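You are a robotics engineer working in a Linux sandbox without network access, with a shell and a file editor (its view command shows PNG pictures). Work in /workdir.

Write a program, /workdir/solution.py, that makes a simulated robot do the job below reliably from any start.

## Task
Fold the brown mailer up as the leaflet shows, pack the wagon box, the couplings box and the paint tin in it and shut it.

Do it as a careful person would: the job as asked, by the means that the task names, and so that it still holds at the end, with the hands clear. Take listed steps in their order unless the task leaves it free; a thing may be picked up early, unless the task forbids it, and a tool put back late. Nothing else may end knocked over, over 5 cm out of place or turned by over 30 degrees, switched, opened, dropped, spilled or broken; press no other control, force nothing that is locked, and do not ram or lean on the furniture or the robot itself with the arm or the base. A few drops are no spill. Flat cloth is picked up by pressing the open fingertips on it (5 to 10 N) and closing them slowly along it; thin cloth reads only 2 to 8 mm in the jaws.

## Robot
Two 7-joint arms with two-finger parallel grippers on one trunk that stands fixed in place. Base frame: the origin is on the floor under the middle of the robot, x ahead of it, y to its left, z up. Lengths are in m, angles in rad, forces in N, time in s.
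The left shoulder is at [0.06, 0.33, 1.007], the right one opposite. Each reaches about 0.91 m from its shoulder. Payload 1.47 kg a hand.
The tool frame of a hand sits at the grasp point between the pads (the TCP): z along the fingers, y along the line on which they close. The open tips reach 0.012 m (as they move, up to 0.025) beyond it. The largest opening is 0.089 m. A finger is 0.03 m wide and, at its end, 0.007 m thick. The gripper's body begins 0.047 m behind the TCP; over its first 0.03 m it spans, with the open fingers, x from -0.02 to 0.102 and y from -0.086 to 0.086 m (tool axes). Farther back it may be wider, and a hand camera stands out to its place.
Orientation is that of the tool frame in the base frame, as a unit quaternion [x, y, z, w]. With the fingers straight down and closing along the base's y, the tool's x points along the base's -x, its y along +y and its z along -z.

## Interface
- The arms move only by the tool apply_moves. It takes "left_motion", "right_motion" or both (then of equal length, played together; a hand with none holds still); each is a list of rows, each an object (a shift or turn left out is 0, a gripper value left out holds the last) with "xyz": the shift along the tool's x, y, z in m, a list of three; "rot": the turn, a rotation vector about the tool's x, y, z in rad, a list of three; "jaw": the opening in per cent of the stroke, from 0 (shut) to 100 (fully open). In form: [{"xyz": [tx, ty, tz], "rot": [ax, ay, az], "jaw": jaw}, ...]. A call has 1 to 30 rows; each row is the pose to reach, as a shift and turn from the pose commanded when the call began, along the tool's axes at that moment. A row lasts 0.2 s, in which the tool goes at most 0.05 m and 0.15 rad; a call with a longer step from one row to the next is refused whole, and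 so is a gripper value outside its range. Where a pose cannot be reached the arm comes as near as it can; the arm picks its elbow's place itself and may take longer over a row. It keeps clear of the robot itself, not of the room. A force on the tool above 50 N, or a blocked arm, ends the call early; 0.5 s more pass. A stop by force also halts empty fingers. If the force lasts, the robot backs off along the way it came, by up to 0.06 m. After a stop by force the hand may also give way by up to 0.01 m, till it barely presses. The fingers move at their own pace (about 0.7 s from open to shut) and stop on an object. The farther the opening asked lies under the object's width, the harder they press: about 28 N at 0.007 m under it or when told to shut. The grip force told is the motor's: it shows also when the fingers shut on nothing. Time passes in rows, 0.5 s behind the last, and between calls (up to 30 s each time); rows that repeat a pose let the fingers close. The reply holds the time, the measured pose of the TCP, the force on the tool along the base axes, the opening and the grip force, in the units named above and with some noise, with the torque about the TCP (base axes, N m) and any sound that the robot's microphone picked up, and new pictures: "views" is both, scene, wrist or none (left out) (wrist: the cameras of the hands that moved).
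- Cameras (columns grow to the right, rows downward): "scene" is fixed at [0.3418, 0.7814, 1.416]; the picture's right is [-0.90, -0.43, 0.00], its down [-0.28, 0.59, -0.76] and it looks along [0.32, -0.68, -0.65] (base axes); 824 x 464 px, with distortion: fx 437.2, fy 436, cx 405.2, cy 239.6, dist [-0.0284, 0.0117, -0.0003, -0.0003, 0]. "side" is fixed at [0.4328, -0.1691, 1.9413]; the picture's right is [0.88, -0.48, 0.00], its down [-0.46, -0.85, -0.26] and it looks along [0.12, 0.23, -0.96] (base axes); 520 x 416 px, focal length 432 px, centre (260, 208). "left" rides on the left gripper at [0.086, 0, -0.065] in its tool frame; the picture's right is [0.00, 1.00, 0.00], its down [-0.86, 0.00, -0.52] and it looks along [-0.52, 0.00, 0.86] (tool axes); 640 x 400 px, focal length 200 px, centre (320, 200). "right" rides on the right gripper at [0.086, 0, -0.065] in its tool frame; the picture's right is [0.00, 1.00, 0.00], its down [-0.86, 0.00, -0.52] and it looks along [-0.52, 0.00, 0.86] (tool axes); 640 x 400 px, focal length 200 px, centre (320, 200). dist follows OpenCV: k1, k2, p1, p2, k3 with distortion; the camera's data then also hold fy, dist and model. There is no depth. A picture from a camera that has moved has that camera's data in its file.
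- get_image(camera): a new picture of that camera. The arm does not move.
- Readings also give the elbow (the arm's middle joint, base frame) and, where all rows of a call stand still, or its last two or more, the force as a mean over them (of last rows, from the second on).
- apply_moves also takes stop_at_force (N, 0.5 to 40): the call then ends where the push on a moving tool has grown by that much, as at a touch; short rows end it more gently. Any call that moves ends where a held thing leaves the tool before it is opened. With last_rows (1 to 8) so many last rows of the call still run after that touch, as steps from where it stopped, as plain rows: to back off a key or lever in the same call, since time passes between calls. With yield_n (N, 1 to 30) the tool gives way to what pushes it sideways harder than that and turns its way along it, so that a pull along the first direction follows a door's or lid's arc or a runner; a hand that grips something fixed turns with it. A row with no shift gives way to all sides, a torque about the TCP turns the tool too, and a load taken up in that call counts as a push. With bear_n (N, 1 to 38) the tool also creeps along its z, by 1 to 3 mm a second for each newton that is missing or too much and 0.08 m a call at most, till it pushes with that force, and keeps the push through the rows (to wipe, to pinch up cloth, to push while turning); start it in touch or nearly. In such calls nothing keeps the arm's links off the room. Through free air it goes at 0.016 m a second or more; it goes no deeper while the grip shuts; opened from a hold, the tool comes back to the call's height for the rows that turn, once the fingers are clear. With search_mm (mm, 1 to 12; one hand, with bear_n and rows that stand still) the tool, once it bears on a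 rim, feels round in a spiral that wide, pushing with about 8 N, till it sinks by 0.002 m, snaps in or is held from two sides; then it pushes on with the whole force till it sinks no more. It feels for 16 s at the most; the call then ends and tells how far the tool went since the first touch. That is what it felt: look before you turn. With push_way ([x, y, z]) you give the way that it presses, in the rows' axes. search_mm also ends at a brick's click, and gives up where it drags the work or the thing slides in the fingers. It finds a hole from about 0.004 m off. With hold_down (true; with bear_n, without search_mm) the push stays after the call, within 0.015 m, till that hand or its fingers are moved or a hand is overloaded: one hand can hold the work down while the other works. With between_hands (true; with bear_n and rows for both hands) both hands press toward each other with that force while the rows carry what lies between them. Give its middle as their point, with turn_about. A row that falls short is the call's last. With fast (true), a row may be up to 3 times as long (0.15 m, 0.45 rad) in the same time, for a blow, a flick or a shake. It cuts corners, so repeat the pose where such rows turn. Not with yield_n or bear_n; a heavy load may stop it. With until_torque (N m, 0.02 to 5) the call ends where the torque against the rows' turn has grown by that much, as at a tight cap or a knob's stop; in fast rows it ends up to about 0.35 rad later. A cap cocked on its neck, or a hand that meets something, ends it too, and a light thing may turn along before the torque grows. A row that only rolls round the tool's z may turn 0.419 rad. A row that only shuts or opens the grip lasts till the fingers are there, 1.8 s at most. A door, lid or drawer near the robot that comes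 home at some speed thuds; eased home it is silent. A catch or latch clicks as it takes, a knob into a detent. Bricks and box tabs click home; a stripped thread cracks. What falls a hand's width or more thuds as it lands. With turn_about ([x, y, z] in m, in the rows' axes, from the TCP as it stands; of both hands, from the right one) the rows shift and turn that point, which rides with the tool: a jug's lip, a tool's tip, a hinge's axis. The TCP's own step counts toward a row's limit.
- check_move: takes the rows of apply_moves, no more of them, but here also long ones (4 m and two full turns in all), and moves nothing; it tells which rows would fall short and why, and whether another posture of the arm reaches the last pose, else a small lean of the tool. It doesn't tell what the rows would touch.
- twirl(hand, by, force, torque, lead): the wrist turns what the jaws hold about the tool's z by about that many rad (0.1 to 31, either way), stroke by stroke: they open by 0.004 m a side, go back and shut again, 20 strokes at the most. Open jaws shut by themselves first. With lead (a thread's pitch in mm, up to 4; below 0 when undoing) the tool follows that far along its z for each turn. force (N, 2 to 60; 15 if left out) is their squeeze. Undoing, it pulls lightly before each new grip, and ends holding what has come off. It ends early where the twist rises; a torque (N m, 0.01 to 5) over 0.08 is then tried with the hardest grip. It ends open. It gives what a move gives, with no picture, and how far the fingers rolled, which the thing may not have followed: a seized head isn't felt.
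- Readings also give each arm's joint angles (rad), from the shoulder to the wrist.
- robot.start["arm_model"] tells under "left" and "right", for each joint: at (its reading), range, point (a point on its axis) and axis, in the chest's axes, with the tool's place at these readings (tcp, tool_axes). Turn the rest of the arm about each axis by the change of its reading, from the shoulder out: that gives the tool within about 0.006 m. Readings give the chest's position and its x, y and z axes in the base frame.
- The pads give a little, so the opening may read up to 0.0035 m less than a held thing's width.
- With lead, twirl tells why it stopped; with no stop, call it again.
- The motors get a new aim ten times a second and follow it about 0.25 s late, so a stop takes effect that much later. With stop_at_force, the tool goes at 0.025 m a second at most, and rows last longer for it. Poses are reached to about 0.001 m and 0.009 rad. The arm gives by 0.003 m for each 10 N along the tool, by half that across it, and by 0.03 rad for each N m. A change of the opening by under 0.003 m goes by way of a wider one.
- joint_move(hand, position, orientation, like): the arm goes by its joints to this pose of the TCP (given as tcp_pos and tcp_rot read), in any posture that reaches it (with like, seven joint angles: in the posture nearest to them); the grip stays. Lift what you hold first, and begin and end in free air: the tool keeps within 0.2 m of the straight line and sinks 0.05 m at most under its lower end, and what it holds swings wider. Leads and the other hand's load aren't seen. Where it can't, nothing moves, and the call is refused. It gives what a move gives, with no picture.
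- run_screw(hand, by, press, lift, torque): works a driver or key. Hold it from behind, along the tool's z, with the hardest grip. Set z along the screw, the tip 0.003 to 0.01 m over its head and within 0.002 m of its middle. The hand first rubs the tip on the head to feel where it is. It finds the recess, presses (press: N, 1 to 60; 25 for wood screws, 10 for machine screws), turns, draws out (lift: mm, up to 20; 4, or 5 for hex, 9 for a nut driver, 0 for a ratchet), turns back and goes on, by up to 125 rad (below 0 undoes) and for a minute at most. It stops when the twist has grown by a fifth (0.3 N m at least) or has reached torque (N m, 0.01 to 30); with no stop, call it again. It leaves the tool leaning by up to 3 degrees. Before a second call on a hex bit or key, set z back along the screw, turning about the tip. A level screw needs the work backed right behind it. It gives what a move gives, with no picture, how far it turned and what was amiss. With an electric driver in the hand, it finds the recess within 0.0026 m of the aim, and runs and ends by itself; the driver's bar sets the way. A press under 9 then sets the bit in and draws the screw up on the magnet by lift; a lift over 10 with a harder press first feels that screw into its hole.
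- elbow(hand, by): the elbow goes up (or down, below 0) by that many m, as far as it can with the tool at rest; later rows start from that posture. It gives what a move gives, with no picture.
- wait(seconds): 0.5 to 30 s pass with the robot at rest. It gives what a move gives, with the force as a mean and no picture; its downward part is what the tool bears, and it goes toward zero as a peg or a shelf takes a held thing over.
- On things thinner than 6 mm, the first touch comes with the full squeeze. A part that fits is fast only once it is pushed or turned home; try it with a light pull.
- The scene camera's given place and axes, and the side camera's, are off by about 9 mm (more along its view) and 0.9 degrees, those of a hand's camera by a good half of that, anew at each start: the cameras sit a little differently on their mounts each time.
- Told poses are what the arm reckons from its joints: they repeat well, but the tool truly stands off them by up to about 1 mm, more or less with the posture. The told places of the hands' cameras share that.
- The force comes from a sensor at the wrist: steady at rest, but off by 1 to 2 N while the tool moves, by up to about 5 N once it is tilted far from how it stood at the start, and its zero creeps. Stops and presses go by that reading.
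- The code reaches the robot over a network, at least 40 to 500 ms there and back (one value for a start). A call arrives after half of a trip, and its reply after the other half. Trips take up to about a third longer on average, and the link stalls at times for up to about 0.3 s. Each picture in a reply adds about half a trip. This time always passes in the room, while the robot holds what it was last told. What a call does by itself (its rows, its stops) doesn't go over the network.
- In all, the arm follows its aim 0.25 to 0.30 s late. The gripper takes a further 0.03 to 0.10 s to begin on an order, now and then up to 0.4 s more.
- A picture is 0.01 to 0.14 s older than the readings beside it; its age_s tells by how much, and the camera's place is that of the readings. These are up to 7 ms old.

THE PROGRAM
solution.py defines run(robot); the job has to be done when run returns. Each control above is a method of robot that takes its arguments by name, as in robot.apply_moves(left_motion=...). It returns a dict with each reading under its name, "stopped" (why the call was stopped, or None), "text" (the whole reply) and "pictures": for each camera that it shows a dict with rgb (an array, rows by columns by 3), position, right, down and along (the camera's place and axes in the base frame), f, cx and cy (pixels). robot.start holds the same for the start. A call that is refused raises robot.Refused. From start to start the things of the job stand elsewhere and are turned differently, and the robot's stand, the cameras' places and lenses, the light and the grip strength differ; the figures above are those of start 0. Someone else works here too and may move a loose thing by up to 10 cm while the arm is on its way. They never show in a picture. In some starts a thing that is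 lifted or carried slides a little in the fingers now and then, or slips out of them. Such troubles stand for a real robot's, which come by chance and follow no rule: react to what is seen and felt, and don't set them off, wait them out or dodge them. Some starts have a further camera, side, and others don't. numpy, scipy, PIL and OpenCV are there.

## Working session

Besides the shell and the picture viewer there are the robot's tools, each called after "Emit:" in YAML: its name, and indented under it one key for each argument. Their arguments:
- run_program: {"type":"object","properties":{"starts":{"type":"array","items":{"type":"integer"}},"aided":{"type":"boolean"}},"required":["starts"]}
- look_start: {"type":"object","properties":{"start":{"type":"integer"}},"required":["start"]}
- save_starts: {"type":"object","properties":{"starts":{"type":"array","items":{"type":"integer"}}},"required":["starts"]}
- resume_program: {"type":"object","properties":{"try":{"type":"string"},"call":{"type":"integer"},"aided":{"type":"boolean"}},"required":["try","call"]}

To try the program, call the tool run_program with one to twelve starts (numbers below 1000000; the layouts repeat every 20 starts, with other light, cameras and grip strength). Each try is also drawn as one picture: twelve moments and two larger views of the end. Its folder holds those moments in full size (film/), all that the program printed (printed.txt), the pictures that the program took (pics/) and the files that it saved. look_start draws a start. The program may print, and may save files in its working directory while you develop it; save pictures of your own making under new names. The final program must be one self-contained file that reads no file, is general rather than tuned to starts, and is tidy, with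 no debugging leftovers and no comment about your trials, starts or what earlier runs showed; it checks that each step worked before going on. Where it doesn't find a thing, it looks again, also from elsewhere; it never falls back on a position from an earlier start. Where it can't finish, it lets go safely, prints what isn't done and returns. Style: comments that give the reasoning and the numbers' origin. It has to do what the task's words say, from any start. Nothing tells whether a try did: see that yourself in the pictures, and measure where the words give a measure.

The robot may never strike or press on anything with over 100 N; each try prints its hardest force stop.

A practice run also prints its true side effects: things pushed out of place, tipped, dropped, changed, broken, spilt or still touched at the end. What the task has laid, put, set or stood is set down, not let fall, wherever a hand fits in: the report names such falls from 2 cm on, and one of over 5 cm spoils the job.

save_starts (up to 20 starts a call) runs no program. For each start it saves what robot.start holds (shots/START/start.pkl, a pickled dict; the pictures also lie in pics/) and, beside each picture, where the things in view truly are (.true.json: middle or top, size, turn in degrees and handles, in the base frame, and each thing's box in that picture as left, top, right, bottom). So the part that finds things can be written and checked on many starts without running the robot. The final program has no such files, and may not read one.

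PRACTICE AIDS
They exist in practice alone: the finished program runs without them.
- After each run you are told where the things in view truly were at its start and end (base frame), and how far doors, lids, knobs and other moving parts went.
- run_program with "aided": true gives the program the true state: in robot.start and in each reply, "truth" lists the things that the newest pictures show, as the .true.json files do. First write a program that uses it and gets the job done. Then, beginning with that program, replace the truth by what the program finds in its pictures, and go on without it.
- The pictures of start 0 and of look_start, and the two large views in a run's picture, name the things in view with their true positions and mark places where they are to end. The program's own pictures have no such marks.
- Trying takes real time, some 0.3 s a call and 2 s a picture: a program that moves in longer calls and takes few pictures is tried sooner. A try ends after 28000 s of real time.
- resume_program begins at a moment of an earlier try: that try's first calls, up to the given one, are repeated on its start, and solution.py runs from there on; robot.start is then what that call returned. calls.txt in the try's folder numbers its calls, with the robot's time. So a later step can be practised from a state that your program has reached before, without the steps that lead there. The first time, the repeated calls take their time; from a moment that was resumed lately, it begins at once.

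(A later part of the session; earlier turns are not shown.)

```bash
cd /workdir && ./mk
```

```text
built 1683 lines 01:12:05
```

Emit:
run_program:
  starts: [130,131,132,133,134,135,136,137,138,139,143,144]
  aided: true

```text
start 130: the program ran to its end; ended at 575 s after 248 calls; force stops 1, the hardest at 50 N; side effects: none; picture: runs/070_start130/film.png
truly, at the start (base frame, m): brown mailer middle [0.342, 0.046, 0.741], turned -111.0 degrees; wagon box middle [0.491, -0.269, 0.761], turned 100.0 degrees; brown mailer inside top [0.346, 0.044, 0.743], turned -111.0 degrees; couplings box middle [0.569, -0.25, 0.756], turned 89.0 degrees; paint tin middle [0.646, -0.262, 0.761], turned 96.0 degrees; brown mailer left back ear middle [0.464, 0.121, 0.741], turned to 0.0 degrees (shut 90.0, open 0.0); brown mailer left lid wing middle [0.542, 0.08, 0.741], turned to 0.0 degrees (shut 90.0, open 0.0); brown mailer left outer wall middle [0.388, 0.161, 0.741], turned to -0.0 degrees (shut 90.0, open 0.0); brown mailer left wall top middle [0.4, 0.193, 0.741], turned to 0.0 degrees (shut 90.0, open 0.0); brown mailer back wall middle [0.424, 0.014, 0.741], turned to -0.0 degrees (shut 90.0, open 0.0); brown mailer left inner wall middle [0.412, 0.224, 0.741], turned to 0.0 degrees (shut 90.0, open 0.0); brown mailer lid middle [0.503, -0.017, 0.741], turned to -0.0 degrees (shut 90.0, open 0.0); brown mailer tuck flap middle [0.579, -0.047, 0.741], turned to -0.0 degrees (shut 90.0, open 0.0); brown mailer left front ear middle [0.305, 0.184, 0.741], turned to -0.0 degrees (shut 90.0, open 0.0); brown mailer front wall middle [0.262, 0.077, 0.741], turned to 0.0 degrees (shut 90.0, open 0.0); brown mailer right lid wing middle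 [0.466, -0.115, 0.741], turned to 0.0 degrees (shut 90.0, open 0.0)
truly, at the end (base frame, m): brown mailer middle [0.429, 0.214, 0.741], turned -95.0 degrees; wagon box middle [0.491, -0.269, 0.761], turned 100.0 degrees; brown mailer inside top [0.433, 0.214, 0.743], turned -95.0 degrees; couplings box middle [0.569, -0.25, 0.756], turned 89.0 degrees; paint tin middle [0.646, -0.262, 0.761], turned 96.0 degrees; brown mailer right inner wall middle [0.42, 0.112, 0.807], turned to 68.2 degrees (shut 90.0, open 0.0); brown mailer right wall top middle [0.418, 0.084, 0.793], turned to 39.0 degrees (shut 90.0, open 0.0); brown mailer left lid wing middle [0.572, 0.306, 0.826], turned to 0.0 degrees (shut 90.0, open 0.0); brown mailer left front ear middle [0.39, 0.319, 0.777], turned to 64.2 degrees (shut 90.0, open 0.0); brown mailer left back ear middle [0.491, 0.311, 0.778], turned to 61.3 degrees (shut 90.0, open 0.0); brown mailer right front ear middle [0.375, 0.125, 0.778], turned to 82.1 degrees (shut 90.0, open 0.0); brown mailer lid middle [0.562, 0.202, 0.825], turned to -23.2 degrees (shut 90.0, open 0.0); brown mailer right outer wall middle [0.419, 0.102, 0.766], turned to 51.5 degrees (shut 90.0, open 0.0); brown mailer right back ear middle [0.471, 0.115, 0.779], turned to 78.5 degrees (shut 90.0, open 0.0); brown mailer left inner wall middle [0.446, 0.398, 0.772], turned to 3.7 degrees (shut 90.0, open 0.0); brown mailer right lid wing middle [0.553, 0.098, 0.826], turned to 0.0 degrees (shut 90.0, open 0.0)
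truly, parts that move: brown mailer left back ear turns from 90 (shut) to 0 (open) degrees: 0 at the start, 0 to 144.1 on the way, 61.3 at the end; brown mailer left lid wing turns from 90 (shut) to 0 (open) degrees: 0 at the start, 0 to 0 on the way, 0 at the end; brown mailer left outer wall turns from 90 (shut) to 0 (open) degrees: -0 at the start, -0 to 45.7 on the way, 10 at the end; brown mailer left wall top turns from 90 (shut) to 0 (open) degrees: 0 at the start, 0 to 46.2 on the way, 20.1 at the end; brown mailer back wall turns from 90 (shut) to 0 (open) degrees: -0 at the start, -0 to 120.8 on the way, 58.5 at the end; brown mailer left inner wall turns from 90 (shut) to 0 (open) degrees: 0 at the start, 0 to 16.1 on the way, 3.7 at the end; brown mailer lid turns from 90 (shut) to 0 (open) degrees: -0 at the start, -51.3 to 45.6 on the way, -23.2 at the end; brown mailer tuck flap turns from 90 (shut) to 0 (open) degrees: -0 at the start, -8.6 to 42.7 on the way, 18.1 at the end
Broke off: the left hand fell short
Broke off: the side wall has sprung up between the jaws
Broke off: the side wall has sprung up between the jaws
Stopped: row 1 steps farther than a row can; nothing moved. Not done: lock the right side wall; lock the left side wall; pack the goods; crease the lid's flaps; put the wings in; shut the lid.

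start 131: the program ran to its end; ended at 769 s after 343 calls; force stops 0; side effects: none; picture: runs/070_start131/film.png
truly, at the start (base frame, m): brown mailer middle [0.383, 0.084, 0.741], turned -88.0 degrees; wagon box middle [0.457, -0.352, 0.761], turned -163.0 degrees; brown mailer inside top [0.387, 0.084, 0.743], turned -88.0 degrees; couplings box middle [0.428, -0.276, 0.756], turned -174.0 degrees; paint tin middle [0.431, -0.198, 0.761], turned -167.0 degrees; goods board middle [0.439, -0.279, 0.743], turned -167.0 degrees; brown mailer front wall middle [0.296, 0.081, 0.741], turned to 0.0 degrees (shut 90.0, open 0.0); brown mailer back wall middle [0.47, 0.087, 0.741], turned to -0.0 degrees (shut 90.0, open 0.0); brown mailer left outer wall middle [0.379, 0.208, 0.741], turned to -0.0 degrees (shut 90.0, open 0.0); brown mailer left front ear middle [0.293, 0.196, 0.741], turned to -0.0 degrees (shut 90.0, open 0.0); brown mailer left back ear middle [0.465, 0.202, 0.741], turned to 0.0 degrees (shut 90.0, open 0.0); brown mailer right outer wall middle [0.388, -0.04, 0.741], turned to -0.0 degrees (shut 90.0, open 0.0); brown mailer left wall top middle [0.377, 0.242, 0.741], turned to 0.0 degrees (shut 90.0, open 0.0); brown mailer right front ear middle [0.302, -0.034, 0.741], turned to -0.0 degrees (shut 90.0, open 0.0); brown mailer right back ear middle [0.473, -0.028, 0.741], turned to 0.0 degrees (shut 90.0, open 0.0); brown mailer right wall top middle [0.389, -0.074, 0.741], turned to 0.0 degrees (shut 90.0, open 0.0)
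truly, at the end (base frame, m): brown mailer middle [0.401, 0.132, 0.741], turned -89.0 degrees; wagon box middle [0.384, 0.154, 0.758], turned -91.0 degrees; brown mailer inside top [0.405, 0.132, 0.743], turned -89.0 degrees; couplings box middle [0.431, 0.156, 0.753], turned -90.0 degrees; paint tin middle [0.403, 0.078, 0.758], turned -96.0 degrees; brown mailer right wall top middle [0.402, 0.041, 0.802], turned to 92.0 degrees (shut 90.0, open 0.0); brown mailer left wall top middle [0.401, 0.222, 0.802], turned to 93.3 degrees (shut 90.0, open 0.0); brown mailer right outer wall middle [0.402, 0.038, 0.772], turned to 89.5 degrees (shut 90.0, open 0.0); brown mailer right back ear middle [0.434, 0.042, 0.771], turned to 89.5 degrees (shut 90.0, open 0.0); brown mailer right lid wing middle [0.404, 0.049, 0.778], turned to 89.0 degrees (shut 90.0, open 0.0); brown mailer left back ear middle [0.432, 0.222, 0.771], turned to 89.5 degrees (shut 90.0, open 0.0); brown mailer right inner wall middle [0.402, 0.045, 0.772], turned to 87.3 degrees (shut 90.0, open 0.0); brown mailer left outer wall middle [0.4, 0.225, 0.772], turned to 89.5 degrees (shut 90.0, open 0.0); brown mailer left lid wing middle [0.402, 0.214, 0.778], turned to 89.0 degrees (shut 90.0, open 0.0); brown mailer right front ear middle [0.369, 0.041, 0.772], turned to 89.5 degrees (shut 90.0, open 0.0); brown mailer left inner wall middle [0.401, 0.218, 0.772], turned to 86.0 degrees (shut 90.0, open 0.0)
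truly, parts that move: brown mailer front wall turns from 90 (shut) to 0 (open) degrees: 0 at the start, 0 to 130.7 on the way, 86.6 at the end; brown mailer back wall turns from 90 (shut) to 0 (open) degrees: -0 at the start, -0 to 132.1 on the way, 89.9 at the end; brown mailer left outer wall turns from 90 (shut) to 0 (open) degrees: -0 at the start, -0.1 to 90.4 on the way, 89.5 at the end; brown mailer left front ear turns from 90 (shut) to 0 (open) degrees: -0 at the start, -0 to 151 on the way, 89.5 at the end; brown mailer left back ear turns from 90 (shut) to 0 (open) degrees: 0 at the start, 0 to 146.8 on the way, 89.5 at the end; brown mailer right outer wall turns from 90 (shut) to 0 (open) degrees: -0 at the start, -0.1 to 90.4 on the way, 89.5 at the end; brown mailer left wall top turns from 90 (shut) to 0 (open) degrees: 0 at the start, 0 to 98.6 on the way, 93.3 at the end; brown mailer right front ear turns from 90 (shut) to 0 (open) degrees: -0 at the start, -0 to 148.8 on the way, 89.5 at the end
The mailer is folded, packed and shut.

start 132: the program ran to its end; ended at 832 s after 365 calls; force stops 0; side effects: none; picture: runs/070_start132/film.png
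truly, at the start (base frame, m): brown mailer middle [0.374, 0.158, 0.741], turned -105.0 degrees; wagon box middle [0.585, -0.089, 0.761], turned 19.0 degrees; brown mailer inside top [0.378, 0.157, 0.743], turned -105.0 degrees; couplings box middle [0.615, -0.164, 0.756], turned 8.0 degrees; paint tin middle [0.615, -0.242, 0.761], turned 15.0 degrees; brown mailer left lid wing middle [0.569, 0.213, 0.741], turned to 0.0 degrees (shut 90.0, open 0.0); brown mailer left back ear middle [0.487, 0.246, 0.741], turned to 0.0 degrees (shut 90.0, open 0.0); brown mailer lid middle [0.541, 0.113, 0.741], turned to -0.0 degrees (shut 90.0, open 0.0); brown mailer left wall top middle [0.416, 0.31, 0.741], turned to 0.0 degrees (shut 90.0, open 0.0); brown mailer left outer wall middle [0.407, 0.278, 0.741], turned to -0.0 degrees (shut 90.0, open 0.0); brown mailer back wall middle [0.458, 0.135, 0.741], turned to -0.0 degrees (shut 90.0, open 0.0); brown mailer left inner wall middle [0.425, 0.343, 0.741], turned to 0.0 degrees (shut 90.0, open 0.0); brown mailer tuck flap middle [0.619, 0.091, 0.741], turned to -0.0 degrees (shut 90.0, open 0.0); mailer leaflet middle [0.859, 0.23, 0.873], turned -96.0 degrees; goods board middle [0.604, -0.162, 0.743], turned 15.0 degrees; brown mailer right inner wall middle [0.324, -0.026, 0.741], turned to 0.0 degrees (shut 90.0, open 0.0)
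truly, at the end (base frame, m): brown mailer middle [0.403, 0.157, 0.741], turned -85.0 degrees; wagon box middle [0.383, 0.18, 0.758], turned 95.0 degrees; brown mailer inside top [0.407, 0.158, 0.743], turned -85.0 degrees; couplings box middle [0.428, 0.183, 0.753], turned 95.0 degrees; brown mailer right wall top middle [0.411, 0.068, 0.802], turned to 93.2 degrees (shut 90.0, open 0.0); brown mailer left wall top middle [0.394, 0.247, 0.802], turned to 94.0 degrees (shut 90.0, open 0.0); brown mailer right outer wall middle [0.412, 0.064, 0.772], turned to 89.6 degrees (shut 90.0, open 0.0); brown mailer right lid wing middle [0.411, 0.075, 0.778], turned to 89.0 degrees (shut 90.0, open 0.0); brown mailer left back ear middle [0.425, 0.25, 0.77], turned to 89.5 degrees (shut 90.0, open 0.0); brown mailer right inner wall middle [0.411, 0.071, 0.772], turned to 86.1 degrees (shut 90.0, open 0.0); brown mailer right front ear middle [0.377, 0.064, 0.773], turned to 89.5 degrees (shut 90.0, open 0.0); brown mailer right back ear middle [0.442, 0.071, 0.77], turned to 89.5 degrees (shut 90.0, open 0.0); brown mailer left outer wall middle [0.394, 0.25, 0.772], turned to 89.6 degrees (shut 90.0, open 0.0); brown mailer left lid wing middle [0.395, 0.239, 0.778], turned to 89.0 degrees (shut 90.0, open 0.0); brown mailer left inner wall middle [0.394, 0.243, 0.772], turned to 85.3 degrees (shut 90.0, open 0.0); brown mailer left front ear middle [0.36, 0.244, 0.773], turned to 89.5 degrees (shut 90.0, open 0.0)
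truly, parts that move: brown mailer left lid wing turns from 90 (shut) to 0 (open) degrees: 0 at the start, 0 to 113.5 on the way, 89 at the end; brown mailer left back ear turns from 90 (shut) to 0 (open) degrees: 0 at the start, 0 to 148 on the way, 89.5 at the end; brown mailer lid turns from 90 (shut) to 0 (open) degrees: -0 at the start, -52.1 to 91.2 on the way, 91.2 at the end; brown mailer left wall top turns from 90 (shut) to 0 (open) degrees: 0 at the start, 0 to 99.4 on the way, 94 at the end; brown mailer left outer wall turns from 90 (shut) to 0 (open) degrees: -0 at the start, -0 to 90.4 on the way, 89.6 at the end; brown mailer back wall turns from 90 (shut) to 0 (open) degrees: -0 at the start, -0 to 133.7 on the way, 91.3 at the end; brown mailer left inner wall turns from 90 (shut) to 0 (open) degrees: 0 at the start, 0 to 107.9 on the way, 85.3 at the end; brown mailer tuck flap turns from 90 (shut) to 0 (open) degrees: -0 at the start, -0 to 121 on the way, 88.3 at the end
The mailer is folded, packed and shut.

start 133: the program ran to its end; ended at 731 s after 363 calls; force stops 0; side effects: none; picture: runs/070_start133/film.png
truly, at the start (base frame, m): brown mailer middle [0.341, 0.263, 0.741], turned -64.0 degrees; wagon box middle [0.448, -0.068, 0.761], turned -14.0 degrees; brown mailer inside top [0.345, 0.264, 0.743], turned -64.0 degrees; couplings box middle [0.433, -0.147, 0.756], turned -25.0 degrees; paint tin middle [0.39, -0.212, 0.761], turned -18.0 degrees; goods board middle [0.425, -0.139, 0.743], turned -18.0 degrees; brown mailer back wall middle [0.42, 0.3, 0.741], turned to -0.0 degrees (shut 90.0, open 0.0); brown mailer lid middle [0.497, 0.337, 0.741], turned to -0.0 degrees (shut 90.0, open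 0.0); brown mailer right back ear middle [0.468, 0.196, 0.741], turned to 0.0 degrees (shut 90.0, open 0.0); brown mailer left back ear middle [0.369, 0.403, 0.741], turned to 0.0 degrees (shut 90.0, open 0.0); brown mailer right lid wing middle [0.542, 0.243, 0.741], turned to 0.0 degrees (shut 90.0, open 0.0); brown mailer right outer wall middle [0.395, 0.151, 0.741], turned to -0.0 degrees (shut 90.0, open 0.0); brown mailer right inner wall middle [0.423, 0.09, 0.741], turned to 0.0 degrees (shut 90.0, open 0.0); brown mailer left lid wing middle [0.452, 0.431, 0.741], turned to 0.0 degrees (shut 90.0, open 0.0); brown mailer left outer wall middle [0.288, 0.374, 0.741], turned to -0.0 degrees (shut 90.0, open 0.0); brown mailer right wall top middle [0.409, 0.12, 0.741], turned to 0.0 degrees (shut 90.0, open 0.0)
truly, at the end (base frame, m): brown mailer middle [0.405, 0.18, 0.741], turned -90.0 degrees; wagon box middle [0.387, 0.203, 0.758], turned 90.0 degrees; brown mailer inside top [0.409, 0.18, 0.743], turned -90.0 degrees; couplings box middle [0.43, 0.202, 0.753], turned 90.0 degrees; paint tin middle [0.407, 0.127, 0.758], turned 52.0 degrees; brown mailer right wall top middle [0.406, 0.09, 0.802], turned to 91.7 degrees (shut 90.0, open 0.0); brown mailer left wall top middle [0.405, 0.27, 0.802], turned to 92.9 degrees (shut 90.0, open 0.0); goods board middle [0.425, -0.139, 0.743], turned -18.0 degrees; brown mailer right outer wall middle [0.406, 0.086, 0.772], turned to 89.5 degrees (shut 90.0, open 0.0); brown mailer right lid wing middle [0.408, 0.098, 0.778], turned to 89.0 degrees (shut 90.0, open 0.0); brown mailer right back ear middle [0.438, 0.09, 0.771], turned to 89.5 degrees (shut 90.0, open 0.0); brown mailer left back ear middle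 [0.437, 0.27, 0.771], turned to 89.5 degrees (shut 90.0, open 0.0); brown mailer left outer wall middle [0.405, 0.273, 0.772], turned to 89.5 degrees (shut 90.0, open 0.0); brown mailer right inner wall middle [0.406, 0.094, 0.772], turned to 87.7 degrees (shut 90.0, open 0.0); brown mailer left lid wing middle [0.407, 0.262, 0.778], turned to 89.0 degrees (shut 90.0, open 0.0); brown mailer right front ear middle [0.373, 0.09, 0.772], turned to 89.5 degrees (shut 90.0, open 0.0)
truly, parts that move: brown mailer back wall turns from 90 (shut) to 0 (open) degrees: -0 at the start, -0 to 131.6 on the way, 89.3 at the end; brown mailer lid turns from 90 (shut) to 0 (open) degrees: -0 at the start, -52.8 to 92.7 on the way, 92.7 at the end; brown mailer right back ear turns from 90 (shut) to 0 (open) degrees: 0 at the start, 0 to 145.9 on the way, 89.5 at the end; brown mailer left back ear turns from 90 (shut) to 0 (open) degrees: 0 at the start, 0 to 145.9 on the way, 89.5 at the end; brown mailer right lid wing turns from 90 (shut) to 0 (open) degrees: 0 at the start, 0 to 112.8 on the way, 89 at the end; brown mailer right outer wall turns from 90 (shut) to 0 (open) degrees: -0 at the start, -0.1 to 90.4 on the way, 89.5 at the end; brown mailer right inner wall turns from 90 (shut) to 0 (open) degrees: 0 at the start, 0 to 108.9 on the way, 87.7 at the end; brown mailer left lid wing turns from 90 (shut) to 0 (open) degrees: 0 at the start, 0 to 110 on the way, 89 at the end
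Broke off: the paint tin is not in the jaws
The mailer is folded, packed and shut.

start 134: the program ran to its end; ended at 863 s after 363 calls; force stops 0; side effects: none; picture: runs/070_start134/film.png
truly, at the start (base frame, m): brown mailer middle [0.345, 0.206, 0.741], turned -93.0 degrees; wagon box middle [0.627, -0.017, 0.761], turned 22.0 degrees; brown mailer inside top [0.349, 0.206, 0.743], turned -93.0 degrees; couplings box middle [0.662, -0.09, 0.756], turned 11.0 degrees; paint tin middle [0.666, -0.168, 0.761], turned 18.0 degrees; brown mailer back wall middle [0.432, 0.201, 0.741], turned to -0.0 degrees (shut 90.0, open 0.0); brown mailer lid middle [0.517, 0.196, 0.741], turned to -0.0 degrees (shut 90.0, open 0.0); brown mailer right back ear middle [0.424, 0.086, 0.741], turned to 0.0 degrees (shut 90.0, open 0.0); brown mailer left back ear middle [0.437, 0.316, 0.741], turned to 0.0 degrees (shut 90.0, open 0.0); brown mailer right outer wall middle [0.338, 0.082, 0.741], turned to -0.0 degrees (shut 90.0, open 0.0); brown mailer left outer wall middle [0.352, 0.33, 0.741], turned to -0.0 degrees (shut 90.0, open 0.0); brown mailer right lid wing middle [0.512, 0.092, 0.741], turned to 0.0 degrees (shut 90.0, open 0.0); brown mailer left lid wing middle [0.524, 0.3, 0.741], turned to 0.0 degrees (shut 90.0, open 0.0); brown mailer front wall middle [0.259, 0.211, 0.741], turned to -0.0 degrees (shut 90.0, open 0.0); brown mailer right wall top middle [0.336, 0.049, 0.741], turned to 0.0 degrees (shut 90.0, open 0.0); brown mailer left wall top middle [0.354, 0.364, 0.741], turned to 0.0 degrees (shut 90.0, open 0.0)
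truly, at the end (base frame, m): brown mailer middle [0.399, 0.129, 0.741], turned -89.0 degrees; wagon box middle [0.383, 0.152, 0.758], turned 90.0 degrees; brown mailer inside top [0.403, 0.129, 0.743], turned -89.0 degrees; couplings box middle [0.426, 0.155, 0.753], turned 91.0 degrees; paint tin middle [0.401, 0.077, 0.758], turned 95.0 degrees; brown mailer right wall top middle [0.402, 0.039, 0.802], turned to 92.9 degrees (shut 90.0, open 0.0); brown mailer left wall top middle [0.397, 0.22, 0.802], turned to 94.2 degrees (shut 90.0, open 0.0); brown mailer right outer wall middle [0.402, 0.036, 0.772], turned to 89.5 degrees (shut 90.0, open 0.0); brown mailer right lid wing middle [0.405, 0.047, 0.778], turned to 89.0 degrees (shut 90.0, open 0.0); brown mailer right back ear middle [0.434, 0.04, 0.771], turned to 89.5 degrees (shut 90.0, open 0.0); brown mailer left back ear middle [0.429, 0.22, 0.771], turned to 89.5 degrees (shut 90.0, open 0.0); brown mailer right inner wall middle [0.402, 0.043, 0.772], turned to 86.5 degrees (shut 90.0, open 0.0); brown mailer left outer wall middle [0.397, 0.223, 0.772], turned to 89.5 degrees (shut 90.0, open 0.0); brown mailer left lid wing middle [0.401, 0.212, 0.778], turned to 89.0 degrees (shut 90.0, open 0.0); brown mailer right front ear middle [0.368, 0.038, 0.772], turned to 89.5 degrees (shut 90.0, open 0.0); brown mailer left inner wall middle [0.397, 0.216, 0.772], turned to 85.2 degrees (shut 90.0, open 0.0)
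truly, parts that move: brown mailer back wall turns from 90 (shut) to 0 (open) degrees: -0 at the start, -0 to 129.3 on the way, 88.4 at the end; brown mailer lid turns from 90 (shut) to 0 (open) degrees: -0 at the start, -53.7 to 93.3 on the way, 93.3 at the end; brown mailer right back ear turns from 90 (shut) to 0 (open) degrees: 0 at the start, 0 to 145.5 on the way, 89.5 at the end; brown mailer left back ear turns from 90 (shut) to 0 (open) degrees: 0 at the start, 0 to 146 on the way, 89.5 at the end; brown mailer right outer wall turns from 90 (shut) to 0 (open) degrees: -0 at the start, -0.1 to 90.4 on the way, 89.5 at the end; brown mailer left outer wall turns from 90 (shut) to 0 (open) degrees: -0 at the start, -0 to 90.4 on the way, 89.5 at the end; brown mailer right lid wing turns from 90 (shut) to 0 (open) degrees: 0 at the start, -0.7 to 112.9 on the way, 89 at the end; brown mailer left lid wing turns from 90 (shut) to 0 (open) degrees: 0 at the start, 0 to 111.1 on the way, 89 at the end
Broke off: the right hand fell short
The mailer is folded, packed and shut.

start 135: the program ran to its end; ended at 696 s after 340 calls; force stops 0; side effects: none; picture: runs/070_start135/film.png
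truly, at the start (base frame, m): brown mailer middle [0.358, 0.165, 0.741], turned -62.0 degrees; wagon box middle [0.498, -0.169, 0.761], turned -76.0 degrees; brown mailer inside top [0.361, 0.167, 0.743], turned -62.0 degrees; couplings box middle [0.421, -0.192, 0.756], turned -87.0 degrees; paint tin middle [0.344, -0.185, 0.761], turned -80.0 degrees; brown mailer right lid wing middle [0.559, 0.154, 0.741], turned to 0.0 degrees (shut 90.0, open 0.0); brown mailer tuck flap middle [0.582, 0.284, 0.741], turned to -0.0 degrees (shut 90.0, open 0.0); brown mailer lid middle [0.51, 0.246, 0.741], turned to -0.0 degrees (shut 90.0, open 0.0); mailer leaflet middle [0.846, 0.144, 0.873], turned -96.0 degrees; brown mailer right back ear middle [0.487, 0.104, 0.741], turned to 0.0 degrees (shut 90.0, open 0.0); brown mailer back wall middle [0.435, 0.206, 0.741], turned to -0.0 degrees (shut 90.0, open 0.0); goods board middle [0.424, -0.181, 0.743], turned -80.0 degrees; brown mailer left lid wing middle [0.462, 0.338, 0.741], turned to 0.0 degrees (shut 90.0, open 0.0); brown mailer right outer wall middle [0.416, 0.055, 0.741], turned to -0.0 degrees (shut 90.0, open 0.0); brown mailer right wall top middle [0.431, 0.026, 0.741], turned to 0.0 degrees (shut 90.0, open 0.0); brown mailer left back ear middle [0.38, 0.307, 0.741], turned to 0.0 degrees (shut 90.0, open 0.0)
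truly, at the end (base frame, m): brown mailer middle [0.393, 0.128, 0.741], turned -89.0 degrees; wagon box middle [0.372, 0.152, 0.758], turned -90.0 degrees; brown mailer inside top [0.397, 0.128, 0.743], turned -89.0 degrees; couplings box middle [0.415, 0.15, 0.753], turned 91.0 degrees; paint tin middle [0.391, 0.075, 0.758], turned -16.0 degrees; brown mailer right wall top middle [0.394, 0.038, 0.802], turned to 92.8 degrees (shut 90.0, open 0.0); brown mailer left wall top middle [0.392, 0.218, 0.802], turned to 94.1 degrees (shut 90.0, open 0.0); goods board middle [0.424, -0.181, 0.743], turned -80.0 degrees; brown mailer right outer wall middle [0.394, 0.034, 0.772], turned to 89.5 degrees (shut 90.0, open 0.0); brown mailer left back ear middle [0.424, 0.219, 0.771], turned to 89.5 degrees (shut 90.0, open 0.0); brown mailer right back ear middle [0.426, 0.038, 0.771], turned to 89.5 degrees (shut 90.0, open 0.0); brown mailer right lid wing middle [0.397, 0.046, 0.778], turned to 89.0 degrees (shut 90.0, open 0.0); brown mailer left outer wall middle [0.392, 0.222, 0.772], turned to 89.5 degrees (shut 90.0, open 0.0); brown mailer right inner wall middle [0.394, 0.042, 0.772], turned to 86.5 degrees (shut 90.0, open 0.0); brown mailer left lid wing middle [0.395, 0.21, 0.778], turned to 89.0 degrees (shut 90.0, open 0.0); brown mailer left inner wall middle [0.392, 0.214, 0.772], turned to 85.2 degrees (shut 90.0, open 0.0)
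truly, parts that move: brown mailer right lid wing turns from 90 (shut) to 0 (open) degrees: 0 at the start, 0 to 111.6 on the way, 89 at the end; brown mailer tuck flap turns from 90 (shut) to 0 (open) degrees: -0 at the start, -0 to 119.2 on the way, 86 at the end; brown mailer lid turns from 90 (shut) to 0 (open) degrees: -0 at the start, -53.4 to 93.3 on the way, 93.3 at the end; brown mailer right back ear turns from 90 (shut) to 0 (open) degrees: 0 at the start, 0 to 146.3 on the way, 89.5 at the end; brown mailer back wall turns from 90 (shut) to 0 (open) degrees: -0 at the start, -0 to 132.5 on the way, 89.1 at the end; brown mailer left lid wing turns from 90 (shut) to 0 (open) degrees: 0 at the start, 0 to 110.6 on the way, 89 at the end; brown mailer right outer wall turns from 90 (shut) to 0 (open) degrees: -0 at the start, -0.1 to 90.4 on the way, 89.5 at the end; brown mailer right wall top turns from 90 (shut) to 0 (open) degrees: 0 at the start, 0 to 98.7 on the way, 92.8 at the end
The mailer is folded, packed and shut.

start 136: the program ran to its end; ended at 689 s after 358 calls; force stops 0; side effects: none; picture: runs/070_start136/film.png
truly, at the start (base frame, m): brown mailer middle [0.443, 0.224, 0.741], turned -110.0 degrees; wagon box middle [0.458, -0.11, 0.761], turned -19.0 degrees; brown mailer inside top [0.447, 0.223, 0.743], turned -110.0 degrees; couplings box middle [0.436, -0.188, 0.756], turned -30.0 degrees; paint tin middle [0.388, -0.249, 0.761], turned -23.0 degrees; goods board middle [0.429, -0.179, 0.743], turned -23.0 degrees; brown mailer right outer wall middle [0.401, 0.108, 0.741], turned to -0.0 degrees (shut 90.0, open 0.0); brown mailer back wall middle [0.525, 0.194, 0.741], turned to -0.0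 degrees (shut 90.0, open 0.0); brown mailer right back ear middle [0.484, 0.087, 0.741], turned to 0.0 degrees (shut 90.0, open 0.0); brown mailer right wall top middle [0.389, 0.076, 0.741], turned to 0.0 degrees (shut 90.0, open 0.0); brown mailer front wall middle [0.361, 0.254, 0.741], turned to 0.0 degrees (shut 90.0, open 0.0); brown mailer right front ear middle [0.323, 0.145, 0.741], turned to -0.0 degrees (shut 90.0, open 0.0); brown mailer right inner wall middle [0.378, 0.044, 0.741], turned to 0.0 degrees (shut 90.0, open 0.0); brown mailer right lid wing middle [0.57, 0.067, 0.741], turned to 0.0 degrees (shut 90.0, open 0.0); brown mailer lid middle [0.605, 0.165, 0.741], turned to -0.0 degrees (shut 90.0, open 0.0); brown mailer left outer wall middle [0.485, 0.341, 0.741], turned to -0.0 degrees (shut 90.0, open 0.0)
truly, at the end (base frame, m): brown mailer middle [0.395, 0.138, 0.741], turned -90.0 degrees; wagon box middle [0.376, 0.161, 0.758], turned 89.0 degrees; brown mailer inside top [0.399, 0.138, 0.743], turned -90.0 degrees; couplings box middle [0.426, 0.161, 0.753], turned 89.0 degrees; brown mailer right wall top middle [0.395, 0.048, 0.802], turned to 91.5 degrees (shut 90.0, open 0.0); brown mailer left wall top middle [0.395, 0.229, 0.802], turned to 92.8 degrees (shut 90.0, open 0.0); goods board middle [0.429, -0.179, 0.743], turned -23.0 degrees; brown mailer right outer wall middle [0.395, 0.045, 0.772], turned to 89.5 degrees (shut 90.0, open 0.0); brown mailer right lid wing middle [0.398, 0.056, 0.778], turned to 89.0 degrees (shut 90.0, open 0.0); brown mailer right back ear middle [0.427, 0.048, 0.771], turned to 89.5 degrees (shut 90.0, open 0.0); brown mailer left back ear middle [0.427, 0.228, 0.771], turned to 89.5 degrees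 (shut 90.0, open 0.0); brown mailer right inner wall middle [0.395, 0.052, 0.772], turned to 87.8 degrees (shut 90.0, open 0.0); brown mailer left outer wall middle [0.395, 0.232, 0.772], turned to 89.5 degrees (shut 90.0, open 0.0); brown mailer left lid wing middle [0.398, 0.221, 0.778], turned to 89.0 degrees (shut 90.0, open 0.0); brown mailer right front ear middle [0.361, 0.048, 0.773], turned to 89.5 degrees (shut 90.0, open 0.0); brown mailer left inner wall middle [0.395, 0.225, 0.772], turned to 86.5 degrees (shut 90.0, open 0.0)
truly, parts that move: brown mailer right outer wall turns from 90 (shut) to 0 (open) degrees: -0 at the start, -0.1 to 90.4 on the way, 89.5 at the end; brown mailer back wall turns from 90 (shut) to 0 (open) degrees: -0 at the start, -0 to 131.6 on the way, 89.1 at the end; brown mailer right back ear turns from 90 (shut) to 0 (open) degrees: 0 at the start, 0 to 145.4 on the way, 89.5 at the end; brown mailer right wall top turns from 90 (shut) to 0 (open) degrees: 0 at the start, 0 to 97.9 on the way, 91.5 at the end; brown mailer front wall turns from 90 (shut) to 0 (open) degrees: 0 at the start, 0 to 132.7 on the way, 85.2 at the end; brown mailer right front ear turns from 90 (shut) to 0 (open) degrees: -0 at the start, -0 to 149.8 on the way, 89.5 at the end; brown mailer right inner wall turns from 90 (shut) to 0 (open) degrees: 0 at the start, 0 to 108.3 on the way, 87.8 at the end; brown mailer right lid wing turns from 90 (shut) to 0 (open) degrees: 0 at the start, 0 to 112.7 on the way, 89 at the end
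Broke off: the paint tin is not in the jaws
The mailer is folded, packed and shut.

start 137: the program ran to its end; ended at 809 s after 354 calls; force stops 0; side effects: none; picture: runs/070_start137/film.png
truly, at the start (base frame, m): brown mailer middle [0.363, 0.113, 0.741], turned -57.0 degrees; wagon box middle [0.628, -0.256, 0.761], turned -147.0 degrees; brown mailer inside top [0.367, 0.116, 0.743], turned -57.0 degrees; couplings box middle [0.58, -0.191, 0.756], turned -158.0 degrees; paint tin middle [0.562, -0.115, 0.761], turned -151.0 degrees; brown mailer lid middle [0.507, 0.208, 0.741], turned to -0.0 degrees (shut 90.0, open 0.0); brown mailer back wall middle [0.436, 0.161, 0.741], turned to -0.0 degrees (shut 90.0, open 0.0); brown mailer left lid wing middle [0.451, 0.296, 0.741], turned to 0.0 degrees (shut 90.0, open 0.0); brown mailer tuck flap middle [0.576, 0.253, 0.741], turned to -0.0 degrees (shut 90.0, open 0.0); brown mailer left back ear middle [0.372, 0.256, 0.741], turned to 0.0 degrees (shut 90.0, open 0.0); brown mailer right lid wing middle [0.565, 0.121, 0.741], turned to 0.0 degrees (shut 90.0, open 0.0); brown mailer right back ear middle [0.498, 0.064, 0.741], turned to 0.0 degrees (shut 90.0, open 0.0); brown mailer left outer wall middle [0.295, 0.217, 0.741], turned to -0.0 degrees (shut 90.0, open 0.0); brown mailer left wall top middle [0.277, 0.245, 0.741], turned to 0.0 degrees (shut 90.0, open 0.0); brown mailer right outer wall middle [0.431, 0.01, 0.741], turned to -0.0 degrees (shut 90.0, open 0.0); brown mailer left inner wall middle [0.258, 0.273, 0.741], turned to 0.0 degrees (shut 90.0, open 0.0)
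truly, at the end (base frame, m): brown mailer middle [0.407, 0.133, 0.741], turned -86.0 degrees; wagon box middle [0.389, 0.155, 0.758], turned -88.0 degrees; brown mailer inside top [0.411, 0.133, 0.743], turned -86.0 degrees; couplings box middle [0.431, 0.156, 0.753], turned 93.0 degrees; paint tin middle [0.412, 0.082, 0.758], turned -81.0 degrees; brown mailer right wall top middle [0.412, 0.043, 0.802], turned to 91.4 degrees (shut 90.0, open 0.0); brown mailer left wall top middle [0.401, 0.223, 0.802], turned to 93.4 degrees (shut 90.0, open 0.0); brown mailer right outer wall middle [0.412, 0.04, 0.772], turned to 89.5 degrees (shut 90.0, open 0.0); brown mailer left back ear middle [0.433, 0.225, 0.771], turned to 89.5 degrees (shut 90.0, open 0.0); brown mailer right lid wing middle [0.414, 0.051, 0.778], turned to 89.0 degrees (shut 90.0, open 0.0); brown mailer right back ear middle [0.444, 0.045, 0.771], turned to 89.5 degrees (shut 90.0, open 0.0); brown mailer right inner wall middle [0.412, 0.047, 0.772], turned to 88.0 degrees (shut 90.0, open 0.0); brown mailer left outer wall middle [0.401, 0.226, 0.772], turned to 89.5 degrees (shut 90.0, open 0.0); brown mailer right front ear middle [0.378, 0.041, 0.773], turned to 89.5 degrees (shut 90.0, open 0.0); brown mailer left lid wing middle [0.404, 0.215, 0.778], turned to 89.0 degrees (shut 90.0, open 0.0); brown mailer left inner wall middle [0.401, 0.219, 0.772], turned to 85.9 degrees (shut 90.0, open 0.0)
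truly, parts that move: brown mailer lid turns from 90 (shut) to 0 (open) degrees: -0 at the start, -53.3 to 93 on the way, 93 at the end; brown mailer back wall turns from 90 (shut) to 0 (open) degrees: -0 at the start, -0 to 129.3 on the way, 89.4 at the end; brown mailer left lid wing turns from 90 (shut) to 0 (open) degrees: 0 at the start, 0 to 112.9 on the way, 89 at the end; brown mailer tuck flap turns from 90 (shut) to 0 (open) degrees: -0 at the start, -0 to 119.9 on the way, 86.3 at the end; brown mailer left back ear turns from 90 (shut) to 0 (open) degrees: 0 at the start, 0 to 146.3 on the way, 89.5 at the end; brown mailer right lid wing turns from 90 (shut) to 0 (open) degrees: 0 at the start, 0 to 112.7 on the way, 89 at the end; brown mailer right back ear turns from 90 (shut) to 0 (open) degrees: 0 at the start, 0 to 143.6 on the way, 89.5 at the end; brown mailer left outer wall turns from 90 (shut) to 0 (open) degrees: -0 at the start, -0 to 90.4 on the way, 89.5 at the end
The mailer is folded, packed and shut.

start 138: the program ran to its end; ended at 828 s after 368 calls; force stops 1, the hardest at 50 N; side effects: none; picture: runs/070_start138/film.png
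truly, at the start (base frame, m): brown mailer middle [0.548, 0.24, 0.741], turned -66.0 degrees; wagon box middle [0.561, -0.234, 0.761], turned 109.0 degrees; brown mailer inside top [0.552, 0.242, 0.743], turned -66.0 degrees; couplings box middle [0.636, -0.204, 0.756], turned 98.0 degrees; paint tin middle [0.713, -0.205, 0.761], turned 105.0 degrees; goods board middle [0.633, -0.215, 0.743], turned 105.0 degrees; brown mailer front wall middle [0.469, 0.204, 0.741], turned to 0.0 degrees (shut 90.0, open 0.0); brown mailer right front ear middle [0.518, 0.1, 0.741], turned to -0.0 degrees (shut 90.0, open 0.0); brown mailer right outer wall middle [0.6, 0.127, 0.741], turned to -0.0 degrees (shut 90.0, open 0.0); brown mailer left front ear middle [0.423, 0.309, 0.741], turned to -0.0 degrees (shut 90.0, open 0.0); brown mailer right wall top middle [0.614, 0.097, 0.741], turned to 0.0 degrees (shut 90.0, open 0.0); brown mailer right inner wall middle [0.627, 0.066, 0.741], turned to 0.0 degrees (shut 90.0, open 0.0); brown mailer left outer wall middle [0.497, 0.353, 0.741], turned to -0.0 degrees (shut 90.0, open 0.0); brown mailer back wall middle [0.628, 0.276, 0.741], turned to -0.0 degrees (shut 90.0, open 0.0); brown mailer right back ear middle [0.674, 0.171, 0.741], turned to 0.0 degrees (shut 90.0, open 0.0); brown mailer left wall top middle [0.483, 0.384, 0.741], turned to 0.0 degrees (shut 90.0, open 0.0)
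truly, at the end (base frame, m): brown mailer middle [0.43, 0.133, 0.741], turned -91.0 degrees; wagon box middle [0.409, 0.156, 0.758], turned -91.0 degrees; brown mailer inside top [0.434, 0.133, 0.743], turned -91.0 degrees; couplings box middle [0.452, 0.155, 0.753], turned -91.0 degrees; paint tin middle [0.429, 0.081, 0.758], turned -177.0 degrees; brown mailer right wall top middle [0.428, 0.042, 0.802], turned to 93.0 degrees (shut 90.0, open 0.0); brown mailer left wall top middle [0.431, 0.223, 0.802], turned to 94.2 degrees (shut 90.0, open 0.0); brown mailer right outer wall middle [0.428, 0.039, 0.772], turned to 89.5 degrees (shut 90.0, open 0.0); brown mailer right back ear middle [0.46, 0.042, 0.771], turned to 89.5 degrees (shut 90.0, open 0.0); brown mailer left back ear middle [0.463, 0.222, 0.771], turned to 89.5 degrees (shut 90.0, open 0.0); brown mailer right lid wing middle [0.431, 0.05, 0.778], turned to 89.0 degrees (shut 90.0, open 0.0); brown mailer left outer wall middle [0.431, 0.226, 0.772], turned to 89.5 degrees (shut 90.0, open 0.0); brown mailer right inner wall middle [0.428, 0.046, 0.772], turned to 86.4 degrees (shut 90.0, open 0.0); brown mailer left lid wing middle [0.434, 0.215, 0.778], turned to 89.0 degrees (shut 90.0, open 0.0); brown mailer left inner wall middle [0.431, 0.219, 0.772], turned to 85.1 degrees (shut 90.0, open 0.0); brown mailer right front ear middle [0.394, 0.043, 0.773], turned to 89.5 degrees (shut 90.0, open 0.0)
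truly, parts that move: brown mailer front wall turns from 90 (shut) to 0 (open) degrees: 0 at the start, -1.5 to 130.9 on the way, 85.4 at the end; brown mailer right front ear turns from 90 (shut) to 0 (open) degrees: -0 at the start, -0 to 153.4 on the way, 89.5 at the end; brown mailer right outer wall turns from 90 (shut) to 0 (open) degrees: -0 at the start, -0.1 to 90.4 on the way, 89.5 at the end; brown mailer left front ear turns from 90 (shut) to 0 (open) degrees: -0 at the start, -0 to 147.5 on the way, 89.5 at the end; brown mailer right wall top turns from 90 (shut) to 0 (open) degrees: 0 at the start, 0 to 98.6 on the way, 93 at the end; brown mailer right inner wall turns from 90 (shut) to 0 (open) degrees: 0 at the start, -0.1 to 108.9 on the way, 86.4 at the end; brown mailer left outer wall turns from 90 (shut) to 0 (open) degrees: -0 at the start, -0 to 90.4 on the way, 89.5 at the end; brown mailer back wall turns from 90 (shut) to 0 (open) degrees: -0 at the start, -0 to 132.2 on the way, 89.1 at the end
The mailer is folded, packed and shut.

start 139: the program ran to its end; ended at 725 s after 330 calls; force stops 0; side effects: none; picture: runs/070_start139/film.png
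truly, at the start (base frame, m): brown mailer middle [0.435, 0.173, 0.741], turned -114.0 degrees; wagon box middle [0.574, -0.288, 0.761], turned 117.0 degrees; brown mailer inside top [0.439, 0.171, 0.743], turned -114.0 degrees; couplings box middle [0.643, -0.247, 0.756], turned 106.0 degrees; paint tin middle [0.72, -0.235, 0.761], turned 113.0 degrees; goods board middle [0.643, -0.258, 0.743], turned 113.0 degrees; brown mailer right outer wall middle [0.385, 0.059, 0.741], turned to -0.0 degrees (shut 90.0, open 0.0); brown mailer right front ear middle [0.31, 0.102, 0.741], turned to -0.0 degrees (shut 90.0, open 0.0); brown mailer right wall top middle [0.371, 0.028, 0.741], turned to 0.0 degrees (shut 90.0, open 0.0); brown mailer right inner wall middle [0.358, -0.002, 0.741], turned to 0.0 degrees (shut 90.0, open 0.0); brown mailer right back ear middle [0.467, 0.033, 0.741], turned to 0.0 degrees (shut 90.0, open 0.0); brown mailer front wall middle [0.356, 0.208, 0.741], turned to 0.0 degrees (shut 90.0, open 0.0); brown mailer back wall middle [0.515, 0.138, 0.741], turned to -0.0 degrees (shut 90.0, open 0.0); brown mailer right lid wing middle [0.551, 0.007, 0.741], turned to 0.0 degrees (shut 90.0, open 0.0); brown mailer lid middle [0.593, 0.103, 0.741], turned to -0.0 degrees (shut 90.0, open 0.0); brown mailer left front ear middle [0.403, 0.312, 0.741], turned to -0.0 degrees (shut 90.0, open 0.0)
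truly, at the end (base frame, m): brown mailer middle [0.41, 0.129, 0.741], turned -89.0 degrees; wagon box middle [0.393, 0.148, 0.758], turned -89.0 degrees; brown mailer inside top [0.414, 0.129, 0.743], turned -89.0 degrees; couplings box middle [0.438, 0.15, 0.753], turned -89.0 degrees; paint tin middle [0.414, 0.075, 0.758], turned -164.0 degrees; brown mailer right wall top middle [0.412, 0.039, 0.802], turned to 92.9 degrees (shut 90.0, open 0.0); brown mailer left wall top middle [0.409, 0.219, 0.802], turned to 94.2 degrees (shut 90.0, open 0.0); brown mailer right outer wall middle [0.412, 0.035, 0.772], turned to 89.5 degrees (shut 90.0, open 0.0); brown mailer right lid wing middle [0.413, 0.047, 0.779], turned to 89.0 degrees (shut 90.0, open 0.0); brown mailer right back ear middle [0.443, 0.039, 0.771], turned to 89.5 degrees (shut 90.0, open 0.0); brown mailer right inner wall middle [0.412, 0.043, 0.772], turned to 86.4 degrees (shut 90.0, open 0.0); brown mailer left back ear middle [0.441, 0.22, 0.771], turned to 89.5 degrees (shut 90.0, open 0.0); brown mailer left outer wall middle [0.409, 0.222, 0.772], turned to 89.6 degrees (shut 90.0, open 0.0); brown mailer right front ear middle [0.379, 0.038, 0.772], turned to 89.5 degrees (shut 90.0, open 0.0); brown mailer left lid wing middle [0.411, 0.211, 0.779], turned to 89.0 degrees (shut 90.0, open 0.0); brown mailer left inner wall middle [0.409, 0.215, 0.772], turned to 85.1 degrees (shut 90.0, open 0.0)
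truly, parts that move: brown mailer right outer wall turns from 90 (shut) to 0 (open) degrees: -0 at the start, -0.1 to 90.4 on the way, 89.5 at the end; brown mailer right front ear turns from 90 (shut) to 0 (open) degrees: -0 at the start, -0.3 to 151.1 on the way, 89.5 at the end; brown mailer right wall top turns from 90 (shut) to 0 (open) degrees: 0 at the start, 0 to 99.1 on the way, 92.9 at the end; brown mailer right inner wall turns from 90 (shut) to 0 (open) degrees: 0 at the start, -0.1 to 108 on the way, 86.4 at the end; brown mailer right back ear turns from 90 (shut) to 0 (open) degrees: 0 at the start, 0 to 144.6 on the way, 89.5 at the end; brown mailer front wall turns from 90 (shut) to 0 (open) degrees: 0 at the start, 0 to 134.3 on the way, 87.5 at the end; brown mailer back wall turns from 90 (shut) to 0 (open) degrees: -0 at the start, -0 to 132.2 on the way, 90.1 at the end; brown mailer right lid wing turns from 90 (shut) to 0 (open) degrees: 0 at the start, -0.9 to 114.4 on the way, 89 at the end
The mailer is folded, packed and shut.

start 143: the program ran to its end; ended at 738 s after 347 calls; force stops 2, the hardest at 50 N; side effects: none; picture: runs/070_start143/film.png
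truly, at the start (base frame, m): brown mailer middle [0.311, 0.021, 0.741], turned -79.0 degrees; wagon box middle [0.459, -0.351, 0.761], turned 178.0 degrees; brown mailer inside top [0.315, 0.022, 0.743], turned -79.0 degrees; couplings box middle [0.458, -0.271, 0.756], turned 167.0 degrees; paint tin middle [0.486, -0.198, 0.761], turned 174.0 degrees; goods board middle [0.467, -0.277, 0.743], turned 174.0 degrees; brown mailer right inner wall middle [0.348, -0.166, 0.741], turned to 0.0 degrees (shut 90.0, open 0.0); brown mailer back wall middle [0.397, 0.038, 0.741], turned to -0.0 degrees (shut 90.0, open 0.0); brown mailer right wall top middle [0.342, -0.134, 0.741], turned to 0.0 degrees (shut 90.0, open 0.0); brown mailer lid middle [0.481, 0.054, 0.741], turned to -0.0 degrees (shut 90.0, open 0.0); brown mailer left back ear middle [0.373, 0.15, 0.741], turned to 0.0 degrees (shut 90.0, open 0.0); brown mailer right back ear middle [0.418, -0.075, 0.741], turned to 0.0 degrees (shut 90.0, open 0.0); brown mailer left lid wing middle [0.461, 0.157, 0.741], turned to 0.0 degrees (shut 90.0, open 0.0); brown mailer right outer wall middle [0.335, -0.101, 0.741], turned to -0.0 degrees (shut 90.0, open 0.0); brown mailer right lid wing middle [0.501, -0.048, 0.741], turned to 0.0 degrees (shut 90.0, open 0.0); brown mailer left outer wall middle [0.288, 0.143, 0.741], turned to -0.0 degrees (shut 90.0, open 0.0)
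truly, at the end (base frame, m): brown mailer middle [0.413, 0.132, 0.741], turned -90.0 degrees; wagon box middle [0.396, 0.154, 0.758], turned -91.0 degrees; couplings box middle [0.44, 0.153, 0.753], turned -90.0 degrees; paint tin middle [0.412, 0.082, 0.758], turned -114.0 degrees; brown mailer right wall top middle [0.413, 0.042, 0.802], turned to 91.5 degrees (shut 90.0, open 0.0); brown mailer left wall top middle [0.414, 0.222, 0.802], turned to 92.9 degrees (shut 90.0, open 0.0); brown mailer right outer wall middle [0.413, 0.038, 0.772], turned to 89.5 degrees (shut 90.0, open 0.0); brown mailer left back ear middle [0.445, 0.222, 0.77], turned to 89.5 degrees (shut 90.0, open 0.0); brown mailer left outer wall middle [0.414, 0.225, 0.772], turned to 89.6 degrees (shut 90.0, open 0.0); brown mailer right lid wing middle [0.414, 0.049, 0.778], turned to 89.0 degrees (shut 90.0, open 0.0); brown mailer right back ear middle [0.444, 0.041, 0.77], turned to 89.5 degrees (shut 90.0, open 0.0); brown mailer left lid wing middle [0.414, 0.214, 0.778], turned to 89.0 degrees (shut 90.0, open 0.0); brown mailer right inner wall middle [0.413, 0.045, 0.772], turned to 87.8 degrees (shut 90.0, open 0.0); brown mailer left inner wall middle [0.414, 0.218, 0.772], turned to 86.4 degrees (shut 90.0, open 0.0); brown mailer right front ear middle [0.379, 0.042, 0.772], turned to 89.5 degrees (shut 90.0, open 0.0); brown mailer left front ear middle [0.38, 0.222, 0.772], turned to 89.5 degrees (shut 90.0, open 0.0)
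truly, parts that move: brown mailer right inner wall turns from 90 (shut) to 0 (open) degrees: 0 at the start, 0 to 108.6 on the way, 87.8 at the end; brown mailer back wall turns from 90 (shut) to 0 (open) degrees: -0 at the start, -0 to 133 on the way, 90.9 at the end; brown mailer right wall top turns from 90 (shut) to 0 (open) degrees: 0 at the start, 0 to 99.1 on the way, 91.5 at the end; brown mailer lid turns from 90 (shut) to 0 (open) degrees: -0 at the start, -52.2 to 91.5 on the way, 91.5 at the end; brown mailer left back ear turns from 90 (shut) to 0 (open) degrees: 0 at the start, 0 to 146.5 on the way, 89.5 at the end; brown mailer right back ear turns from 90 (shut) to 0 (open) degrees: 0 at the start, 0 to 145 on the way, 89.5 at the end; brown mailer left lid wing turns from 90 (shut) to 0 (open) degrees: 0 at the start, 0 to 110.8 on the way, 89 at the end; brown mailer right outer wall turns from 90 (shut) to 0 (open) degrees: -0 at the start, -0.1 to 90.2 on the way, 89.5 at the end
The mailer is folded, packed and shut.

start 144: the program ran to its end; ended at 850 s after 331 calls; force stops 1, the hardest at 50 N; side effects: none; picture: runs/070_start144/film.png
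truly, at the start (base frame, m): brown mailer middle [0.45, 0.115, 0.741], turned -64.0 degrees; wagon box middle [0.698, -0.181, 0.761], turned -59.0 degrees; brown mailer inside top [0.453, 0.116, 0.743], turned -64.0 degrees; couplings box middle [0.632, -0.226, 0.756], turned -70.0 degrees; paint tin middle [0.556, -0.243, 0.761], turned -63.0 degrees; brown mailer left outer wall middle [0.395, 0.226, 0.741], turned to -0.0 degrees (shut 90.0, open 0.0); brown mailer back wall middle [0.528, 0.153, 0.741], turned to -0.0 degrees (shut 90.0, open 0.0); brown mailer left back ear middle [0.476, 0.255, 0.741], turned to 0.0 degrees (shut 90.0, open 0.0); brown mailer left wall top middle [0.381, 0.257, 0.741], turned to 0.0 degrees (shut 90.0, open 0.0); brown mailer front wall middle [0.372, 0.077, 0.741], turned to 0.0 degrees (shut 90.0, open 0.0); brown mailer right front ear middle [0.423, -0.026, 0.741], turned to -0.0 degrees (shut 90.0, open 0.0); brown mailer left front ear middle [0.322, 0.181, 0.741], turned to -0.0 degrees (shut 90.0, open 0.0); brown mailer right inner wall middle [0.533, -0.057, 0.741], turned to 0.0 degrees (shut 90.0, open 0.0); brown mailer left inner wall middle [0.366, 0.287, 0.741], turned to 0.0 degrees (shut 90.0, open 0.0); brown mailer right wall top middle [0.519, -0.027, 0.741], turned to 0.0 degrees (shut 90.0, open 0.0); goods board middle [0.632, -0.215, 0.743], turned -63.0 degrees
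truly, at the end (base frame, m): brown mailer middle [0.393, 0.131, 0.741], turned -88.0 degrees; wagon box middle [0.373, 0.156, 0.758], turned 91.0 degrees; brown mailer inside top [0.397, 0.131, 0.743], turned -88.0 degrees; couplings box middle [0.415, 0.155, 0.753], turned 90.0 degrees; paint tin middle [0.393, 0.079, 0.758], turned 15.0 degrees; brown mailer right wall top middle [0.396, 0.041, 0.802], turned to 91.0 degrees (shut 90.0, open 0.0); brown mailer left wall top middle [0.39, 0.221, 0.802], turned to 93.3 degrees (shut 90.0, open 0.0); brown mailer right outer wall middle [0.396, 0.038, 0.772], turned to 89.5 degrees (shut 90.0, open 0.0); brown mailer left back ear middle [0.421, 0.222, 0.771], turned to 89.5 degrees (shut 90.0, open 0.0); brown mailer right lid wing middle [0.398, 0.049, 0.778], turned to 89.0 degrees (shut 90.0, open 0.0); brown mailer right back ear middle [0.428, 0.042, 0.771], turned to 89.5 degrees (shut 90.0, open 0.0); brown mailer left outer wall middle [0.39, 0.225, 0.772], turned to 89.5 degrees (shut 90.0, open 0.0); brown mailer right inner wall middle [0.396, 0.045, 0.772], turned to 88.3 degrees (shut 90.0, open 0.0); brown mailer left lid wing middle [0.392, 0.214, 0.778], turned to 89.0 degrees (shut 90.0, open 0.0); brown mailer right front ear middle [0.363, 0.04, 0.772], turned to 89.5 degrees (shut 90.0, open 0.0); brown mailer left inner wall middle [0.39, 0.218, 0.772], turned to 86.1 degrees (shut 90.0, open 0.0)
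truly, parts that move: brown mailer left outer wall turns from 90 (shut) to 0 (open) degrees: -0 at the start, -0 to 90.4 on the way, 89.5 at the end; brown mailer back wall turns from 90 (shut) to 0 (open) degrees: -0 at the start, -0 to 131.8 on the way, 90.2 at the end; brown mailer left back ear turns from 90 (shut) to 0 (open) degrees: 0 at the start, 0 to 147.1 on the way, 89.5 at the end; brown mailer left wall top turns from 90 (shut) to 0 (open) degrees: 0 at the start, 0 to 99.2 on the way, 93.3 at the end; brown mailer front wall turns from 90 (shut) to 0 (open) degrees: 0 at the start, 0 to 131.3 on the way, 86 at the end; brown mailer right front ear turns from 90 (shut) to 0 (open) degrees: -0 at the start, -0 to 150.2 on the way, 89.5 at the end; brown mailer left front ear turns from 90 (shut) to 0 (open) degrees: -0 at the start, -0 to 152 on the way, 89.5 at the end; brown mailer right inner wall turns from 90 (shut) to 0 (open) degrees: 0 at the start, 0 to 108 on the way, 88.3 at the end
The mailer is folded, packed and shut.
```

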